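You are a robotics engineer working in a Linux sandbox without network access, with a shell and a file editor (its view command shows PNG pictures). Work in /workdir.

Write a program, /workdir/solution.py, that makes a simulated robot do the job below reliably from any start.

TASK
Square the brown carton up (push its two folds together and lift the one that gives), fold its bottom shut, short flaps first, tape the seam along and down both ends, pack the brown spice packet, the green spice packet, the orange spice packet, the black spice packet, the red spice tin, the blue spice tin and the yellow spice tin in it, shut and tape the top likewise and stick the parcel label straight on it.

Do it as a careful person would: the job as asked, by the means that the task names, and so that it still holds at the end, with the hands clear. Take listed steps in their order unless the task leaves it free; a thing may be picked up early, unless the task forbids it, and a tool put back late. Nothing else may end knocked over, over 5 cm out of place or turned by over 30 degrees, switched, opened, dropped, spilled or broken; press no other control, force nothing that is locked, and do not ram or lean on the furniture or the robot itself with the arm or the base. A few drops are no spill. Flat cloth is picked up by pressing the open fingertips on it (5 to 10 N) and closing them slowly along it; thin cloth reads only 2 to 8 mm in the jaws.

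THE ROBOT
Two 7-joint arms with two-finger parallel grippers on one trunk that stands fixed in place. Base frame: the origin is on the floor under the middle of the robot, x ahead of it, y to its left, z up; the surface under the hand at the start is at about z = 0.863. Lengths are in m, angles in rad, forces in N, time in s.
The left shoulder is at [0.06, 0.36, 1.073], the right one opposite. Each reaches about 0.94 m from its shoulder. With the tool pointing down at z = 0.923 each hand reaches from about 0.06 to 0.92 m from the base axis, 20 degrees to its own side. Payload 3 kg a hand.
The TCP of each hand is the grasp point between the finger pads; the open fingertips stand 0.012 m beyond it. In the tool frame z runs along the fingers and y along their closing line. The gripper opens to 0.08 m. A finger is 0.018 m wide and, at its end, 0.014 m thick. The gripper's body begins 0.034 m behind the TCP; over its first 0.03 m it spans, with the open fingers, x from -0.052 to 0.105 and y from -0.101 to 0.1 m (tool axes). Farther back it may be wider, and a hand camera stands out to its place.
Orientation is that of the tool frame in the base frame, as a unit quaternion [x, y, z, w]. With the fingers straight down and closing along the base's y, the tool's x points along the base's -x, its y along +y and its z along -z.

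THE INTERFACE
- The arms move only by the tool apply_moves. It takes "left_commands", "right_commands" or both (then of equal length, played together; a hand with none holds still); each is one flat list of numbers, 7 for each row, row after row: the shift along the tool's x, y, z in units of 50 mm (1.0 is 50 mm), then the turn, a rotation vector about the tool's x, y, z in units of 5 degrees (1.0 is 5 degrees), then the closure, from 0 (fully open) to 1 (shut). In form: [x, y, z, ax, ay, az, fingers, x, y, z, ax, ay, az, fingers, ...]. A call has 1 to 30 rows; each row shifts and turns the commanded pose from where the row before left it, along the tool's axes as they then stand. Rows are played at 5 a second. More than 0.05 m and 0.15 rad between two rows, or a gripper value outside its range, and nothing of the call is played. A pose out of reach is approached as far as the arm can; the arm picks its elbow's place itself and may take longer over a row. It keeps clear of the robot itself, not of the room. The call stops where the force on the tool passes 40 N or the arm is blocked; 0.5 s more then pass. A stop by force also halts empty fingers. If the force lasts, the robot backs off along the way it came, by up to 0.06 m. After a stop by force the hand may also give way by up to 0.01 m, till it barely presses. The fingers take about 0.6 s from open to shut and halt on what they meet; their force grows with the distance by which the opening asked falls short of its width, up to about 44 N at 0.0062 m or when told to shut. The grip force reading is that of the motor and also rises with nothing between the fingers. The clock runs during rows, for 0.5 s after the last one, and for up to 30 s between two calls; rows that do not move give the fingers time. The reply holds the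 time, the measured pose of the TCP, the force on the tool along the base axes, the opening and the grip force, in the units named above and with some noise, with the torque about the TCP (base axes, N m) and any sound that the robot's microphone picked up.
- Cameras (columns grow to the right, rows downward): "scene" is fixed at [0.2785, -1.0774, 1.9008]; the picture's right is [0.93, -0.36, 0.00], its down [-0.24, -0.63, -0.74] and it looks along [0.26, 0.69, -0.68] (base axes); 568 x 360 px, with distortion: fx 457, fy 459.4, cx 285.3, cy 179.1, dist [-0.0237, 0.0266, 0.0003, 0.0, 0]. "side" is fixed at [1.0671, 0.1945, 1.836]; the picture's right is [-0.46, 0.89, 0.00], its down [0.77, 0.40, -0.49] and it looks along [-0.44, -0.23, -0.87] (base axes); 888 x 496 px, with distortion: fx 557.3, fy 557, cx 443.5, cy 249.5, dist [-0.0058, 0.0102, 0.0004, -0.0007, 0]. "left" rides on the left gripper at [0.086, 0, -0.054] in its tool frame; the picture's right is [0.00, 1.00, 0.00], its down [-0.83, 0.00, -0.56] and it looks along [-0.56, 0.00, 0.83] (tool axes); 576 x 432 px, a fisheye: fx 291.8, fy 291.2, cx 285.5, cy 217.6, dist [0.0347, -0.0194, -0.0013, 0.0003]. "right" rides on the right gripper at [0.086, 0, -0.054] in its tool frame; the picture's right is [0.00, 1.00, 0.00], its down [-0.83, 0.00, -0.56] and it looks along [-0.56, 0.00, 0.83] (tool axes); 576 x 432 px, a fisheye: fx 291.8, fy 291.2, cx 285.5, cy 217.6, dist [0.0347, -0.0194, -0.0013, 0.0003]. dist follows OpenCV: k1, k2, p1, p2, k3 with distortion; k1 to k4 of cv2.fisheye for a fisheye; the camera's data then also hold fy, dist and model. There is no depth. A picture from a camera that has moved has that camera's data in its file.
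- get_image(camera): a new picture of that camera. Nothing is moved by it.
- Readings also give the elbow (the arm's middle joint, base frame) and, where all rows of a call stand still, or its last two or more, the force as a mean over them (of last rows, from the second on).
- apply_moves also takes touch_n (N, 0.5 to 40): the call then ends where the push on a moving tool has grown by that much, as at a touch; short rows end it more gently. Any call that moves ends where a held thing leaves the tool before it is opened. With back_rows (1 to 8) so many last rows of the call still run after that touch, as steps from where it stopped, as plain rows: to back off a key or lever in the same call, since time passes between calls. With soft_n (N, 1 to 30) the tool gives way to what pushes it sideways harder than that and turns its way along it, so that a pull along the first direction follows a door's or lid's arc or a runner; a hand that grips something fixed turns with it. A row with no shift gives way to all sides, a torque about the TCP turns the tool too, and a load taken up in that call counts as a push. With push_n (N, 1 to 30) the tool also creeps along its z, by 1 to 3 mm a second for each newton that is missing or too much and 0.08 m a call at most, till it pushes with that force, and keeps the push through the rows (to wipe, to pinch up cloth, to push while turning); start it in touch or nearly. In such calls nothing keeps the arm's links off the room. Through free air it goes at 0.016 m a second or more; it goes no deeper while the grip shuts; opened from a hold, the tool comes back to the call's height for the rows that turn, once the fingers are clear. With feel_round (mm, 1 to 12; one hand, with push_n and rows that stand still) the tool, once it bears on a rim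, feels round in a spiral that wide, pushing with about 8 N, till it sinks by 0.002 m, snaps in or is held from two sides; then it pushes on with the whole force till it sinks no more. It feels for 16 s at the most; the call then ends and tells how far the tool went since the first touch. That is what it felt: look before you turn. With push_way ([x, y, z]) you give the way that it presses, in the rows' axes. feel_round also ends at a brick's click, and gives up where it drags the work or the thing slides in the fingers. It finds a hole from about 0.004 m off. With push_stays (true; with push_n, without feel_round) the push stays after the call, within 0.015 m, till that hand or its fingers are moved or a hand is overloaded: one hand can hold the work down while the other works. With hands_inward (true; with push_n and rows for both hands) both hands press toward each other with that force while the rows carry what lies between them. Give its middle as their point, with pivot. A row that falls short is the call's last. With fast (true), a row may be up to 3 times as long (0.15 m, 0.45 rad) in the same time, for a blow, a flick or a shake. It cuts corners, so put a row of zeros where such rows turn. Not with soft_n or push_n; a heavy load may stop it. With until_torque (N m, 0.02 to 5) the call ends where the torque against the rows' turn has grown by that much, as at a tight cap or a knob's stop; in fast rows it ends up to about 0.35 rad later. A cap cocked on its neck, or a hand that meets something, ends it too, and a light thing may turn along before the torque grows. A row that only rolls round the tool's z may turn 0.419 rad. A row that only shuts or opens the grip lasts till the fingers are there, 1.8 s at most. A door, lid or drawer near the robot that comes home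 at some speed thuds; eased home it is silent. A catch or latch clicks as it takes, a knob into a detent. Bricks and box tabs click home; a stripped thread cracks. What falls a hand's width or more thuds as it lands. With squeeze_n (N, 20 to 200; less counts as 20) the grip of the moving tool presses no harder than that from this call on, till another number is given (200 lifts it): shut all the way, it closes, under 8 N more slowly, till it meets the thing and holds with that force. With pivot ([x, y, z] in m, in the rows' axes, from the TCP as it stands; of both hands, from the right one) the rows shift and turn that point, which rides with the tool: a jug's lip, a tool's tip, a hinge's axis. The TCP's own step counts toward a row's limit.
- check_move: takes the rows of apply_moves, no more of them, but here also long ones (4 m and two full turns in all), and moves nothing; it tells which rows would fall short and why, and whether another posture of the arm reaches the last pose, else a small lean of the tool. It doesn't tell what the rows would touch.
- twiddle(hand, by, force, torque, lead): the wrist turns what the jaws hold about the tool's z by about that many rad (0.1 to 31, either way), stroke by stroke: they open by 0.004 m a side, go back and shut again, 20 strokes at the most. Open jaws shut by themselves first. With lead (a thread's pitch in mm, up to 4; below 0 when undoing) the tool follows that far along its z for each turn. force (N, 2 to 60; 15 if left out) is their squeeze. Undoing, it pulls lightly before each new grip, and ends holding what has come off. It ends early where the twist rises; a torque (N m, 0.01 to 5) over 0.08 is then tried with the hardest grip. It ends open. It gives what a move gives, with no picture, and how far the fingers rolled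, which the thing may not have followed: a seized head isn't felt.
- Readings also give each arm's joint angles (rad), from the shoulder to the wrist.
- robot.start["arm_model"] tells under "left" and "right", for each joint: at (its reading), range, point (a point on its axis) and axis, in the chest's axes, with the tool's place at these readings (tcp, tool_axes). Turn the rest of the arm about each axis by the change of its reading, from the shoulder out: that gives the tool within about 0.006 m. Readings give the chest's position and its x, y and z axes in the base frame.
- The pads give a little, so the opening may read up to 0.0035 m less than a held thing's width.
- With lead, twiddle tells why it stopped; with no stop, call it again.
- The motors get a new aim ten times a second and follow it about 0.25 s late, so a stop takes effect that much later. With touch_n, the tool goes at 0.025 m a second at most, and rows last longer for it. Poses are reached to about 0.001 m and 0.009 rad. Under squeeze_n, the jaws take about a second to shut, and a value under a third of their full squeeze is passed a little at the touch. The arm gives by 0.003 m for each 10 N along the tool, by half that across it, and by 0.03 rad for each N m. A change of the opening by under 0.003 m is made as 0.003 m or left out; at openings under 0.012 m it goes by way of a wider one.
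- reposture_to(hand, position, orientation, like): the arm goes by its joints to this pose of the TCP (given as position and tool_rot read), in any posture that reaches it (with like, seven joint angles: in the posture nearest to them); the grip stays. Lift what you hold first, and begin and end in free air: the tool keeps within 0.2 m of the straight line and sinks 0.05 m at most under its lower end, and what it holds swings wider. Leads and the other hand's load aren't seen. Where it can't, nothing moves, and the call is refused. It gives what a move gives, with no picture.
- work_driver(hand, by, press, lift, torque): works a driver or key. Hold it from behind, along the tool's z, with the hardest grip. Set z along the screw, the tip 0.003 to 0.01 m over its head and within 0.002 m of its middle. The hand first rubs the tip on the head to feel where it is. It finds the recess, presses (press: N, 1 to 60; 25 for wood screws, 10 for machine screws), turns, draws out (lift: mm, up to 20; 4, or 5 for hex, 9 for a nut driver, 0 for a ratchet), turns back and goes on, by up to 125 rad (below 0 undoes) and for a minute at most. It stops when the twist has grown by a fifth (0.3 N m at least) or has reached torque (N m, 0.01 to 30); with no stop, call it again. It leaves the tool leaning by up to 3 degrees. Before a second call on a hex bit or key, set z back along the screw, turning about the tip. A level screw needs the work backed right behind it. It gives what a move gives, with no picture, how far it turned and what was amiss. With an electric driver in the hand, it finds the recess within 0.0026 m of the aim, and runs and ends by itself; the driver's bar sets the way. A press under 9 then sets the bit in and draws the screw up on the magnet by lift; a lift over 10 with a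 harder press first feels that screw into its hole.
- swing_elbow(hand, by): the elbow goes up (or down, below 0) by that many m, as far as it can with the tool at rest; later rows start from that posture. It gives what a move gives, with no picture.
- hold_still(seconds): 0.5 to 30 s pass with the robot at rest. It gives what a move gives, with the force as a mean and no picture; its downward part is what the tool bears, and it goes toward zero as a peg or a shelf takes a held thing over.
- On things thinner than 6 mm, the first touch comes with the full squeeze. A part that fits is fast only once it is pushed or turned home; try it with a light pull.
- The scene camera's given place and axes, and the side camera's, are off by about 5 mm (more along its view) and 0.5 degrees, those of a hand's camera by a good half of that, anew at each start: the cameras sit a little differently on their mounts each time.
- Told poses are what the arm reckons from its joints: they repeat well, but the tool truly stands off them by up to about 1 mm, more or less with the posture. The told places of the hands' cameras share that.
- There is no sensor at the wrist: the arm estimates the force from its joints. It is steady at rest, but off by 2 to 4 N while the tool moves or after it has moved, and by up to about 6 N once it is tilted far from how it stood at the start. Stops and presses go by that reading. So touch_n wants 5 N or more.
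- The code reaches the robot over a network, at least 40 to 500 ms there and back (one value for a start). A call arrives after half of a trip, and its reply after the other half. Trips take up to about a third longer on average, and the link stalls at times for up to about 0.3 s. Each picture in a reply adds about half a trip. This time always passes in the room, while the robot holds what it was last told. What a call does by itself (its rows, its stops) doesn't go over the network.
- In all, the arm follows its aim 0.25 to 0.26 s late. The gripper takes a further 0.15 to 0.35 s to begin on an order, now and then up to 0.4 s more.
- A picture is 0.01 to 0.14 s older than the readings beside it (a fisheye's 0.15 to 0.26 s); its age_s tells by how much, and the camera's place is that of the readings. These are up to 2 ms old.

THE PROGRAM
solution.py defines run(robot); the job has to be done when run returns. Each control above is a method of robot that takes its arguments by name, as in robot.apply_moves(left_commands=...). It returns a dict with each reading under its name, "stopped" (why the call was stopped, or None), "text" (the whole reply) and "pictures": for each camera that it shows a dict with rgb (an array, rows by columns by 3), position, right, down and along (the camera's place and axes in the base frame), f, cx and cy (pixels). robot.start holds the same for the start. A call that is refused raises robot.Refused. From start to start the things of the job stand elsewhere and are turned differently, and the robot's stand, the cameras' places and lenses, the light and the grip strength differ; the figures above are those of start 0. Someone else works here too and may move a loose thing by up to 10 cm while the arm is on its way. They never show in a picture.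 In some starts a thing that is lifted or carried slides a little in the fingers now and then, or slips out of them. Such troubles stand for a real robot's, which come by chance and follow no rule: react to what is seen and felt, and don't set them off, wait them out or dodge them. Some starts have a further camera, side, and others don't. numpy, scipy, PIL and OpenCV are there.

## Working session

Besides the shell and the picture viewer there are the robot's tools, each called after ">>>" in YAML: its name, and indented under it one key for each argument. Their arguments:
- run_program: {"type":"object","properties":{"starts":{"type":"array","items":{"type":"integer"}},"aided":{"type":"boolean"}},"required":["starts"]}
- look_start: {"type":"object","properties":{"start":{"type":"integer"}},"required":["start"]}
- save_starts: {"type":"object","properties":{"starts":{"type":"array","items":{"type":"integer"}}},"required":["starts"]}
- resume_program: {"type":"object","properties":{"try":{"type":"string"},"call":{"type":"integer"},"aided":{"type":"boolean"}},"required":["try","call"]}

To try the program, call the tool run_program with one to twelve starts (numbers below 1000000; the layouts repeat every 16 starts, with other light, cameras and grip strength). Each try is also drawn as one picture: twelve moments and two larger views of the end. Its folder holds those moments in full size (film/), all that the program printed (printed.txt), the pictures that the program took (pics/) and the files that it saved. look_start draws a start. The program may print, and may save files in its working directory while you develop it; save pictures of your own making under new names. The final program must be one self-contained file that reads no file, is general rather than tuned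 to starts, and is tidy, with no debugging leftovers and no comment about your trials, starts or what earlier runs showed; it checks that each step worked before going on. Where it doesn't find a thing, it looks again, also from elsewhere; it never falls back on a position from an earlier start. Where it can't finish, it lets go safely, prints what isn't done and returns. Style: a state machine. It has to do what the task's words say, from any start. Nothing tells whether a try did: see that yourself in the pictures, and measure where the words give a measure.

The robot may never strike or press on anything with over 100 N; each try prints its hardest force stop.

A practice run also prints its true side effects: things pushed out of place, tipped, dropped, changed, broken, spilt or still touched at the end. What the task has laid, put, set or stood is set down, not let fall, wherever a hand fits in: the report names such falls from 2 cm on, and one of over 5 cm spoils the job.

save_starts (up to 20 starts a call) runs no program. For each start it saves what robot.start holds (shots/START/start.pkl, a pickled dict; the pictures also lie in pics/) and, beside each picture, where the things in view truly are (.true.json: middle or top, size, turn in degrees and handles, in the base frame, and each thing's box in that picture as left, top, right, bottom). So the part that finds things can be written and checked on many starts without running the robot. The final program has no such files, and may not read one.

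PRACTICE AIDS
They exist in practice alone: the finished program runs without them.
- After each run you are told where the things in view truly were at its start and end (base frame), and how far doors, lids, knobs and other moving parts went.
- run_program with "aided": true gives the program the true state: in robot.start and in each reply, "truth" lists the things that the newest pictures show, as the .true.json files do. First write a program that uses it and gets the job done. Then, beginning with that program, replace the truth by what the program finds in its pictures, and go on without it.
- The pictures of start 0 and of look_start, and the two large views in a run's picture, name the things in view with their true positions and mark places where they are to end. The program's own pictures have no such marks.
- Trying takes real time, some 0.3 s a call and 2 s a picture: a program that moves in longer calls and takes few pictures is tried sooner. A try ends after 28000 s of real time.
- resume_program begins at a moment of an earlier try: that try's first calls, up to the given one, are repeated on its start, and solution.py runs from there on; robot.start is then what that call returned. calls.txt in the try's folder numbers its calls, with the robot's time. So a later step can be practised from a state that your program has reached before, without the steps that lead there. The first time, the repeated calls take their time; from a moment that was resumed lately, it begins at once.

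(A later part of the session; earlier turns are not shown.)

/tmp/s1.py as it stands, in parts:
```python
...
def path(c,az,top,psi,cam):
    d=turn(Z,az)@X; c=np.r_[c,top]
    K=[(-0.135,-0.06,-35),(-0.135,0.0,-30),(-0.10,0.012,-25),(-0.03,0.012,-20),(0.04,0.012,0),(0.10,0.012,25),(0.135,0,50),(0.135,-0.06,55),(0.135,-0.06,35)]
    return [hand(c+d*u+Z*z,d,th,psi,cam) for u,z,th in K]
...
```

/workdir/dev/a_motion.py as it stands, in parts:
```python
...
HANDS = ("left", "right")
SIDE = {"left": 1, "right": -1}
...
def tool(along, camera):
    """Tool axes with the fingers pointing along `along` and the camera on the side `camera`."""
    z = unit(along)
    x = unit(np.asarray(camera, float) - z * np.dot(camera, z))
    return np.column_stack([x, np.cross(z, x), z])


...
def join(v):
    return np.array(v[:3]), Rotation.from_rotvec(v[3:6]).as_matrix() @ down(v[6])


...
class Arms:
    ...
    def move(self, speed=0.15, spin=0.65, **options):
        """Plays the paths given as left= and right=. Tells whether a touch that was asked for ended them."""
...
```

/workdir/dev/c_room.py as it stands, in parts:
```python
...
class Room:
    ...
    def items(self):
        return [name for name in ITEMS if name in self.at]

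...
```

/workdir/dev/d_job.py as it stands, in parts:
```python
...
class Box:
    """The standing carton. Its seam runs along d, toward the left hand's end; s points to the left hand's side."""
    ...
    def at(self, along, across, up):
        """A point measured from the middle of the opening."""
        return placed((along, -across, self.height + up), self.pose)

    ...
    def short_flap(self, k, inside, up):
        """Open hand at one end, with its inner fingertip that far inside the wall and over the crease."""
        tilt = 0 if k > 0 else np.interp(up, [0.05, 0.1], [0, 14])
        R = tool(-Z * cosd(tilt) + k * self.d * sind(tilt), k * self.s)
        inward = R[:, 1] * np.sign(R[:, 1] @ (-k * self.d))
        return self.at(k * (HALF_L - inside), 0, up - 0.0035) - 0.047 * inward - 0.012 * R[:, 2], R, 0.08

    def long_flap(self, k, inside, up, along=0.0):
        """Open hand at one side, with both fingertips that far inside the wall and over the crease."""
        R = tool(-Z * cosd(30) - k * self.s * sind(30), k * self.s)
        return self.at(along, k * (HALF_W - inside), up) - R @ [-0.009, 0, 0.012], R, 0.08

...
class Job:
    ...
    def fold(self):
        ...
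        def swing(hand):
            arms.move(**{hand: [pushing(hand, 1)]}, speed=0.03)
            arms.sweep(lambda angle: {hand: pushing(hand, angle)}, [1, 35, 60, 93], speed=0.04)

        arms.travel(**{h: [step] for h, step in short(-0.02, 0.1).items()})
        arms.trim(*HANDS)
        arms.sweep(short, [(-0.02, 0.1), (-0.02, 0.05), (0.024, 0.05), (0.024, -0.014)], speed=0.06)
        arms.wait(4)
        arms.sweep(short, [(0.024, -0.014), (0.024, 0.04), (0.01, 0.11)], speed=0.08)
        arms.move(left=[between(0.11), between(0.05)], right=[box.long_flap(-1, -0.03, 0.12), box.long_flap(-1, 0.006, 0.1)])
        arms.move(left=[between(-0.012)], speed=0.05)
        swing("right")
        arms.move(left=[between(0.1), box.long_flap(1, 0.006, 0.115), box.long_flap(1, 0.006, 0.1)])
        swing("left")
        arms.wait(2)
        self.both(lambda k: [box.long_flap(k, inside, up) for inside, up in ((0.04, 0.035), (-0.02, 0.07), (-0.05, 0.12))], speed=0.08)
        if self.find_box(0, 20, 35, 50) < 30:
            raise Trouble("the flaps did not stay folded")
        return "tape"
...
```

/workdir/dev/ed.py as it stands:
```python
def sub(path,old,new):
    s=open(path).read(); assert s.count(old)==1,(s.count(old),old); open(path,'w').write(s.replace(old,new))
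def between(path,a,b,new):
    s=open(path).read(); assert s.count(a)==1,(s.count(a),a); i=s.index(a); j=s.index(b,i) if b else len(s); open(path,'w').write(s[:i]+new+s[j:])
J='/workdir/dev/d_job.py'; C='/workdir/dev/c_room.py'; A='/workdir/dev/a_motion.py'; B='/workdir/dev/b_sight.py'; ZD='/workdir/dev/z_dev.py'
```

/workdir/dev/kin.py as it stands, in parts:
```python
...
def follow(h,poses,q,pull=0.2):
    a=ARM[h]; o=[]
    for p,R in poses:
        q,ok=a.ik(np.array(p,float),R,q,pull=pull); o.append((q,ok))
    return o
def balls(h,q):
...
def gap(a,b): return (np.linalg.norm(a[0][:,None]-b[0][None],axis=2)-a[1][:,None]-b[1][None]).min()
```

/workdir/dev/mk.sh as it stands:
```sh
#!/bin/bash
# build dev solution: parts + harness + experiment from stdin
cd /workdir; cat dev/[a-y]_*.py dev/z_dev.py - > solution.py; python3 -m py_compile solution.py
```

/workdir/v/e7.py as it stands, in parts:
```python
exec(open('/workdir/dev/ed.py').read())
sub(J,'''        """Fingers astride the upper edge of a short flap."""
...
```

```bash
cd /workdir && python3 - <<'E'
import json,glob
for d,a,b in (('084_start18',338,372),('084_start18',63,82)):
    print(d)
    for l in open('runs/%s/readings.txt'%d):
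        r=json.loads(l)
        if a<=r['n']<=b:
            f=lambda v,n=2:' '.join('%5.*f'%(n,x) for x in v)
            print(r['n'],r['tag'][:5],'L',f(r['left_position']),'E',f(r['left_elbow']),'J',f(r['left_joint angles'],1),'| R',f(r['right_position']),'E',f(r['right_elbow']),'J',f(r['right_joint angles'],1))
E
cat dev/kin.py | head -60
```

```text
084_start18
338 pack L  0.51 -0.07  0.90 E  0.26  0.27  1.31 J   0.2   0.5   0.6   1.9  -0.4   0.8  -1.2 | R  0.53 -0.21  1.31 E  0.07 -0.38  1.40 J   0.4  -0.2  -0.2   1.8   0.3   1.5  -1.4
339 pack L  0.51 -0.07  0.90 E  0.26  0.27  1.32 J   0.2   0.5   0.6   1.9  -0.4   0.8  -1.2 | R  0.53 -0.21  1.31 E  0.07 -0.38  1.40 J   0.4  -0.2  -0.2   1.8   0.3   1.5  -1.4
340 pack L  0.51 -0.07  0.93 E  0.25  0.28  1.33 J   0.2   0.5   0.7   1.9  -0.4   0.9  -1.2 | R  0.53 -0.21  1.31 E  0.07 -0.38  1.40 J   0.4  -0.2  -0.2   1.8   0.3   1.5  -1.4
341 pack L  0.51 -0.07  1.11 E  0.19  0.29  1.36 J   0.1   0.3   0.7   1.7  -0.2   1.3  -1.3 | R  0.53 -0.21  1.31 E  0.07 -0.38  1.40 J   0.4  -0.2  -0.2   1.8   0.3   1.5  -1.4
342 place L  0.53  0.21  1.31 E  0.07  0.34  1.40 J  -0.2  -0.2   0.3   1.7   0.5   1.6  -1.5 | R  0.53 -0.21  1.31 E  0.07 -0.38  1.40 J   0.4  -0.2  -0.2   1.8   0.3   1.5  -1.4
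345 place L  0.44  0.04  1.08 E  0.06  0.31  1.40 J  -0.1  -0.2   0.7   2.2   0.3   1.1  -1.8 | R  0.60 -0.14  1.08 E  0.15 -0.33  1.39 J   0.4   0.0  -0.1   2.0   0.1   0.9  -0.6
346 place L  0.44  0.04  1.08 E  0.06  0.31  1.40 J  -0.1  -0.2   0.7   2.2   0.3   1.1  -1.8 | R  0.60 -0.14  1.08 E  0.15 -0.33  1.39 J   0.4   0.0  -0.1   2.0   0.1   0.9  -0.6
347 place L  0.44  0.04  1.03 E  0.08  0.31  1.39 J  -0.0  -0.1   0.7   2.3   0.3   1.0  -1.8 | R  0.60 -0.14  1.03 E  0.16 -0.32  1.38 J   0.4   0.1  -0.1   2.1   0.1   0.8  -0.6
348 place L  0.44  0.04  1.03 E  0.08  0.31  1.39 J  -0.1  -0.1   0.7   2.3   0.3   1.0  -1.8 | R  0.60 -0.14  1.03 E  0.16 -0.32  1.38 J   0.4   0.1  -0.1   2.1   0.1   0.8  -0.6
349 place L  0.42  0.05  1.03 E  0.03  0.30  1.39 J  -0.1  -0.3   0.8   2.4   0.5   0.9  -1.3 | R  0.66 -0.01  1.03 E  0.24 -0.27  1.33 J   0.5   0.4   0.1   1.6   0.1   1.0  -1.1
350 place L  0.42  0.05  1.08 E  0.01  0.30  1.39 J  -0.1  -0.4   0.7   2.4   0.4   1.0  -1.3 | R  0.66 -0.01  1.08 E  0.24 -0.27  1.33 J   0.4   0.4   0.1   1.5   0.1   1.1  -1.1
351 place L  0.53  0.21  1.31 E  0.07  0.33  1.40 J  -0.2  -0.2   0.3   1.7   0.5   1.6  -1.5 | R  0.53 -0.21  1.31 E  0.07 -0.36  1.40 J   0.2  -0.2  -0.1   1.8   0.4   1.5  -1.4
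354 fold L  0.35  0.03  1.07 E -0.04  0.29  1.37 J  -0.1  -0.5   0.8   2.4   0.4   1.1  -1.1 | R  0.72  0.01  1.09 E  0.26 -0.24  1.30 J   0.5   0.6  -0.0   1.3  -0.2   1.1  -0.9
355 fold L  0.35  0.03  1.07 E -0.04  0.29  1.37 J  -0.1  -0.5   0.8   2.4   0.4   1.1  -1.1 | R  0.72  0.01  1.09 E  0.27 -0.24  1.30 J   0.5   0.6  -0.0   1.3  -0.2   1.1  -0.9
356 fold L  0.39  0.03  0.96 E  0.07  0.29  1.39 J  -0.3  -0.2   1.1   2.5   0.2   0.7  -1.0 | R  0.68  0.01  0.97 E  0.29 -0.24  1.27 J   0.5   0.7   0.1   1.4  -0.0   1.1  -1.0
357 fold L  0.39  0.03  0.96 E  0.07  0.29  1.39 J  -0.3  -0.2   1.1   2.5   0.2   0.7  -1.0 | R  0.68  0.01  0.97 E  0.29 -0.23  1.27 J   0.5   0.7   0.1   1.4  -0.0   1.1  -1.0
358 fold L  0.38  0.03  1.08 E -0.02  0.29  1.38 J  -0.1  -0.4   0.9   2.3   0.4   1.1  -1.1 | R  0.69  0.01  1.10 E  0.24 -0.25  1.32 J   0.5   0.5   0.0   1.4  -0.2   1.1  -0.9
359 fold L  0.42  0.04  1.09 E  0.02  0.29  1.39 J  -0.2  -0.3   0.9   2.3   0.3   1.1  -1.1 | R  0.65 -0.02  1.09 E  0.21 -0.30  1.36 J   0.2   0.3   0.3   1.7  -0.1   0.9  -0.9
361 fold L  0.42  0.04  1.10 E  0.02  0.28  1.39 J  -0.2  -0.4   0.9   2.2   0.3   1.2  -1.1 | R  0.65 -0.03  1.09 E  0.21 -0.30  1.36 J   0.2   0.3   0.3   1.7  -0.1   0.9  -0.9
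362 fold L  0.42  0.04  1.10 E  0.02  0.28  1.39 J  -0.2  -0.4   0.9   2.2   0.3   1.2  -1.1 | R  0.64 -0.03  1.13 E  0.19 -0.30  1.37 J   0.2   0.2   0.3   1.7  -0.0   1.0  -1.0
363 fold L  0.42  0.04  1.14 E  0.01  0.29  1.39 J  -0.2  -0.4   0.8   2.2   0.3   1.3  -1.1 | R  0.64 -0.03  1.13 E  0.19 -0.30  1.37 J   0.2   0.2   0.3   1.7  -0.0   1.0  -1.0
364 fold L  0.42  0.04  1.14 E  0.01  0.29  1.39 J  -0.2  -0.4   0.8   2.2   0.3   1.3  -1.1 | R  0.64 -0.03  1.14 E  0.19 -0.30  1.37 J   0.2   0.2   0.3   1.7  -0.0   1.0  -1.0
365 fold L  0.53  0.21  1.31 E  0.07  0.33  1.40 J  -0.3  -0.2   0.4   1.7   0.5   1.6  -1.5 | R  0.53 -0.21  1.31 E  0.07 -0.35  1.40 J   0.0  -0.2   0.1   1.8   0.4   1.6  -1.4
368 fold L  0.36  0.03  1.07 E -0.04  0.28  1.37 J  -0.2  -0.5   0.9   2.4   0.4   1.1  -1.2 | R  0.74  0.01  1.09 E  0.28 -0.25  1.29 J   0.4   0.6   0.2   1.2  -0.3   1.1  -0.9
369 fold L  0.36  0.03  1.07 E -0.04  0.28  1.37 J  -0.2  -0.5   0.9   2.4   0.4   1.1  -1.2 | R  0.73  0.00  1.09 E  0.28 -0.25  1.29 J   0.4   0.6   0.2   1.2  -0.3   1.1  -0.9
370 fold L  0.41  0.03  0.96 E  0.08  0.29  1.39 J  -0.4  -0.1   1.2   2.4   0.2   0.8  -1.0 | R  0.69  0.01  0.97 E  0.30 -0.25  1.26 J   0.3   0.7   0.3   1.3  -0.2   1.2  -0.9
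371 fold L  0.41  0.03  0.96 E  0.08  0.29  1.39 J  -0.4  -0.1   1.2   2.4   0.2   0.8  -1.0 | R  0.69  0.01  0.97 E  0.30 -0.25  1.26 J   0.3   0.7   0.3   1.3  -0.2   1.2  -0.9
372 fold L  0.39  0.03  1.08 E -0.01  0.27  1.38 J  -0.3  -0.4   0.9   2.3   0.4   1.1  -1.2 | R  0.70  0.01  1.10 E  0.26 -0.26  1.31 J   0.4   0.5   0.2   1.4  -0.3   1.1  -0.8
084_start18
64 place L  0.52  0.12  1.16 E  0.12  0.33  1.39 J   0.0  -0.0   0.4   1.8   0.1   1.5  -2.7 | R  0.48 -0.12  1.17 E  0.02 -0.35  1.40 J   0.2  -0.4   0.3   2.2   0.0   1.1   0.5
65 place L  0.52  0.12  1.17 E  0.12  0.33  1.39 J   0.0  -0.0   0.4   1.8   0.1   1.5  -2.7 | R  0.48 -0.12  1.17 E  0.02 -0.35  1.40 J   0.2  -0.4   0.3   2.2   0.0   1.1   0.5
66 place L  0.52  0.12  1.12 E  0.13  0.32  1.39 J   0.0  -0.0   0.4   1.9   0.1   1.4  -2.7 | R  0.48 -0.12  1.12 E  0.03 -0.34  1.40 J   0.2  -0.3   0.3   2.3   0.0   1.0   0.5
67 place L  0.52  0.12  1.12 E  0.13  0.32  1.39 J   0.0  -0.0   0.4   1.9   0.1   1.4  -2.7 | R  0.48 -0.12  1.12 E  0.03 -0.34  1.40 J   0.2  -0.3   0.3   2.3   0.0   1.0   0.5
68 place L  0.42  0.05  1.12 E  0.00  0.30  1.39 J  -0.1  -0.4   0.7   2.3   0.4   1.1  -1.3 | R  0.66 -0.01  1.12 E  0.24 -0.29  1.33 J   0.3   0.4   0.3   1.5   0.1   1.2  -1.0
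69 place L  0.42  0.05  1.17 E -0.00  0.30  1.39 J  -0.1  -0.4   0.6   2.2   0.4   1.3  -1.2 | R  0.66 -0.01  1.17 E  0.24 -0.28  1.33 J   0.3   0.4   0.3   1.3   0.0   1.3  -1.0
70 place L  0.53  0.21  1.31 E  0.07  0.34  1.40 J  -0.2  -0.2   0.3   1.7   0.5   1.6  -1.5 | R  0.53 -0.21  1.31 E  0.07 -0.35  1.40 J   0.0  -0.2   0.1   1.8   0.4   1.6  -1.4
73 fold L  0.35  0.03  1.16 E -0.05  0.29  1.37 J  -0.1  -0.6   0.8   2.2   0.4   1.4  -1.1 | R  0.72  0.01  1.17 E  0.28 -0.25  1.29 J   0.4   0.6   0.2   1.0  -0.3   1.3  -0.9
74 fold L  0.35  0.03  1.16 E -0.05  0.29  1.37 J  -0.1  -0.6   0.8   2.2   0.4   1.4  -1.1 | R  0.72  0.01  1.17 E  0.28 -0.25  1.29 J   0.4   0.6   0.2   1.0  -0.3   1.3  -0.9
75 fold L  0.40  0.03  1.05 E  0.02  0.29  1.39 J  -0.2  -0.3   0.9   2.4   0.3   1.0  -1.1 | R  0.68  0.01  1.05 E  0.29 -0.26  1.28 J   0.3   0.6   0.3   1.2  -0.2   1.3  -0.9
76 fold L  0.40  0.03  1.05 E  0.02  0.29  1.39 J  -0.2  -0.3   0.9   2.4   0.3   1.0  -1.1 | R  0.68  0.01  1.05 E  0.29 -0.26  1.28 J   0.3   0.6   0.3   1.3  -0.2   1.3  -0.9
77 fold L  0.38  0.03  1.17 E -0.02  0.29  1.38 J  -0.1  -0.5   0.8   2.1   0.3   1.4  -1.1 | R  0.69  0.01  1.18 E  0.25 -0.26  1.32 J   0.4   0.5   0.3   1.2  -0.3   1.3  -0.9
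78 fold L  0.54  0.06  1.11 E  0.14  0.32  1.39 J  -0.3   0.0   0.8   1.9  -0.0   1.2  -1.1 | R  0.53 -0.08  1.16 E  0.08 -0.32  1.40 J  -0.1  -0.2   0.5   2.1   0.7   1.0  -1.4
79 fold L  0.54  0.06  1.05 E  0.16  0.32  1.38 J  -0.2   0.1   0.8   2.0  -0.1   1.0  -1.0 | R  0.53 -0.08  1.16 E  0.08 -0.32  1.40 J  -0.1  -0.2   0.5   2.1   0.7   1.0  -1.4
80 fold L  0.54  0.06  1.05 E  0.16  0.32  1.38 J  -0.2   0.1   0.8   2.0  -0.1   1.0  -1.0 | R  0.53 -0.08  1.15 E  0.08 -0.32  1.40 J  -0.1  -0.2   0.5   2.1   0.7   1.0  -1.4
81 fold L  0.54  0.06  1.05 E  0.16  0.32  1.38 J  -0.2   0.1   0.8   2.0  -0.1   1.0  -1.0 | R  0.54 -0.03  1.07 E  0.13 -0.32  1.39 J  -0.0  -0.0   0.6   2.2   0.7   0.8  -1.4
82 fold L  0.54  0.11  1.16 E  0.09  0.32  1.40 J  -0.4  -0.2   0.7   2.1   0.7   1.2  -1.6 | R  0.54 -0.03  1.07 E  0.13 -0.32  1.39 J  -0.0  -0.0   0.6   2.2   0.6   0.8  -1.4
import pickle,numpy as np,math
from scipy.spatial.transform import Rotation as Ro
_s=pickle.load(open('/workdir/shots/12/start.pkl','rb'))
CH=np.array(_s['chest position'])
def rot(a,t):
    x,y,z=a; c,s=math.cos(t),math.sin(t); C=1-c
    return np.array([[c+x*x*C,x*y*C-z*s,x*z*C+y*s],[y*x*C+z*s,c+y*y*C,y*z*C-x*s],[z*x*C-y*s,z*y*C+x*s,c+z*z*C]])
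class Arm:
    def __init__(s,h):
        m=_s['arm_model'][h]; s.at=np.array(m['at']); s.ax=np.array(m['axis']); s.ax/=np.linalg.norm(s.ax,axis=1)[:,None]
        s.pt=np.array(m['point'])+CH; s.tcp=np.array(m['tcp'])+CH; s.R=Ro.from_matrix(np.array(m['tool_axes']).T).as_matrix(); s.rg=np.array(m['range']); s.h=h
    def fk(s,q):
        R=np.eye(3); t=np.zeros(3); P=[];A=[]
        for i in range(7):
            P.append(R@s.pt[i]+t); A.append(R@s.ax[i])
            Q=rot(s.ax[i],q[i]-s.at[i]); t=t+R@(s.pt[i]-Q@s.pt[i]); R=R@Q
        return R@s.tcp+t,R@s.R,np.array(P),np.array(A)
    def ik(s,p,R,q,it=60,pull=0.0):
        q=np.array(q,float); mid=s.rg.mean(1); half=(s.rg[:,1]-s.rg[:,0])/2
        for k in range(it):
            c,C,P,A=s.fk(q); e=np.r_[p-c,0.3*Ro.from_matrix(R@C.T).as_rotvec()]
            if np.linalg.norm(e)<2e-4 and (pull==0 or k>10): return q,True
            J=np.r_[np.cross(A,c-P).T,0.3*A.T]; Ji=J.T@np.linalg.inv(J@J.T+1e-4*np.eye(6))
            d=Ji@e
            if pull and k<10:
                u=(q-mid)/half; d+=(np.eye(7)-Ji@J)@(-pull*u**7)
            m=np.abs(d).max(); q=np.clip(q+d*min(1,0.4/max(m,1e-9)),s.rg[:,0],s.rg[:,1])
        return q,np.linalg.norm(e)<1e-3
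    def margin(s,q): return np.minimum(q-s.rg[:,0],s.rg[:,1]-q).min()
    def sols(s,p,R,n=40,seed=0):
        g=np.random.default_rng(seed); o=[]
        for _ in range(n):
            q,ok=s.ik(p,R,g.uniform(s.rg[:,0],s.rg[:,1]),pull=0.3)
            if ok: o.append(q)
        return sorted(o,key=lambda q:-s.margin(q))
    def show(s,q):
        c,C,P,A=s.fk(q); return 'q=%s m=%.2f elb=%s wr=%s'%(np.round(q,2).tolist(),s.margin(q),np.round(P[3],2).tolist(),np.round(P[4],2).tolist())
ARM={h:Arm(h) for h in('left','right')}
def follow(h,poses,q,pull=0.2):
    a=ARM[h]; o=[]
    for p,R in poses:
        q,ok=a.ik(np.array(p,float),R,q,pull=pull); o.append((q,ok))
    return o
def balls(h,q):
    "spheres (centre, radius) covering the arm"
    c,C,P,A=ARM[h].fk(q); o=[]
    def seg(p,q,r,n): o.extend((p+(q-p)*t,r) for t in np.linspace(0,1,n))
    seg(P[1]-[0,0,0.25],P[1],0.07,3); seg(P[1],P[2],0.065,5); seg(P[2],P[3],0.065,2)
    f=P[4]-A[4]*np.dot(P[4]-P[3],A[4]); seg(P[3],f,0.062,2); seg(f,P[4],0.058,7)
    w=c-0.207*C[:,2]; seg(P[4],w,0.058,2); seg(w-0.04*C[:,2],c-0.12*C[:,2],0.047,4)
    seg(c+C@[0,-0.075,-0.068],c+C@[0,0.075,-0.068],0.033,5); o.append((c+C@[0.09,0,-0.066],0.026)); o.append((c+C@[-0.04,0,-0.063],0.024)); o.append((c+C@[0,0,-0.01],0.02))
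    return np.array([x[0] for x in o]),np.array([x[1] for x in o])
def gap(a,b): return (np.linalg.norm(a[0][:,None]-b[0][None],axis=2)-a[1][:,None]-b[1][None]).min()
```

```bash
cd /workdir && cat > dev/gaps.py <<'E'
import sys,json,glob,numpy as np
sys.path.insert(0,'/workdir/dev')
from kin import *
lim=float(sys.argv[2]) if len(sys.argv)>2 else 0.03
for d in sorted(glob.glob('/workdir/runs/%s*'%sys.argv[1])):
    o=[]
    for l in open(d+'/readings.txt'):
        r=json.loads(l)
        g=gap(balls('left',np.array(r['left_joint angles'])),balls('right',np.array(r['right_joint angles'])))
        if g<lim: o.append('%d %s %.0f'%(r['n'],r['tag'],g*1e3))
    print(d[-11:],'; '.join(o))
E
python3 dev/gaps.py 084 0.05
```

```text
084_start18 52 stand 25; 53 stand 24; 54 stand 28; 55 stand 27; 56 stand 27; 57 stand 27; 58 stand 27; 59 stand 27; 64 place 49; 65 place 47; 66 place 47; 67 place 47; 68 place 46; 69 place 47; 81 fold 7; 84 fold 40; 85 fold 39; 116 tape 8; 119 tape 45; 147 place 47; 148 place 47; 149 place 47; 150 place 48; 151 place 46; 152 place 47; 345 place 48; 346 place 48; 347 place 46; 348 place 49; 349 place 48; 350 place 47; 359 fold 23; 361 fold 25; 362 fold 25; 363 fold 24; 364 fold 23; 376 fold 8; 379 fold 40; 380 fold 41; 411 tape 9; 414 tape 46
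084_start20 71 stand 24; 72 stand 27; 73 stand 27; 74 stand 27; 75 stand 29; 76 stand 29; 77 stand 28; 82 place 49; 83 place 48; 84 place 48; 85 place 48; 86 place 47; 87 place 48; 99 fold 7; 102 fold 41; 103 fold 40; 134 tape 7; 137 tape 47; 165 place 46; 166 place 46; 167 place 47; 168 place 48; 169 place 47; 170 place 47; 342 place 48; 343 place 48; 344 place 48; 346 place 48; 347 place 48; 355 fold 42; 356 fold 28; 358 fold 29; 359 fold 29; 360 fold 28; 361 fold 26; 370 fold 23; 372 fold 25; 373 fold 25; 374 fold 25; 375 fold 24; 387 fold 8; 390 fold 41; 391 fold 41; 420 tape 10; 423 tape 48
```

```bash
cd /workdir && cat > v/t1.py <<'E'
import sys,json,numpy as np
sys.path.insert(0,'/workdir/dev')
exec(''.join(open('/workdir/dev/'+f).read() for f in ('a_motion.py','b_sight.py','c_room.py','d_job.py')))
import kin
R={r['n']:r for r in map(json.loads,open('/workdir/runs/084_start18/readings.txt'))}
r=R[358]; q={h:np.array(r[h+'_joint angles']) for h in HANDS}
box=Box((0.539,0.022,176),0.103)
def blend(a,b,n=8):
    s=Rotation.from_matrix(a[1].T@b[1]).as_rotvec()
    return [(a[0]+t*(b[0]-a[0]),a[1]@Rotation.from_rotvec(t*s).as_matrix()) for t in np.linspace(0,1,n)]
L0,R0=box.short_flap(1,0.01,0.11)[:2],box.short_flap(-1,0.01,0.11)[:2]
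L1=(box.at(0,0.045,0.122),tool(-Z,box.s)); R1=box.long_flap(-1,-0.03,0.12)[:2]
def go(l,r):
    ql=kin.follow('left',l,q['left'],0); qr=kin.follow('right',r,q['right'],0)
    print([int(1e3*kin.gap(kin.balls('left',a[0]),kin.balls('right',b[0]))) for a,b in zip(ql,qr)])
go(blend(L0,L1),blend(R0,R1))
go([L0]*8+blend(L0,L1),blend(R0,R1)+[R1]*8)
L2=(L0[0]+0.06*box.s,L0[1]); R2=(R0[0]-0.09*box.s,R0[1])
go(blend(L0,L2)+blend(L2,L1),blend(R0,R2)+blend(R2,R1))
E
python3 v/t1.py
```

```text
[50, 44, 21, 25, 38, 53, 63, 86]
[50, 63, 52, 47, 50, 61, 78, 93, 93, 88, 86, 88, 85, 81, 81, 86]
[50, 64, 79, 94, 106, 118, 131, 145, 145, 124, 112, 108, 96, 95, 83, 86]
```

```bash
cd /workdir && python3 - <<'E'
exec(open('dev/ed.py').read())
sub(J,"""(0.01, 0.11)], speed=0.08)
""","""(0.01, 0.11)], speed=0.08)
        arms.move(**{h: [(arms.aim[h][0] + 0.07 * k * box.s,)] for h, k in SIDE.items()})
""")
E
echo "def run(robot): dev(robot)" | dev/mk.sh
```

```text
(no output)
```

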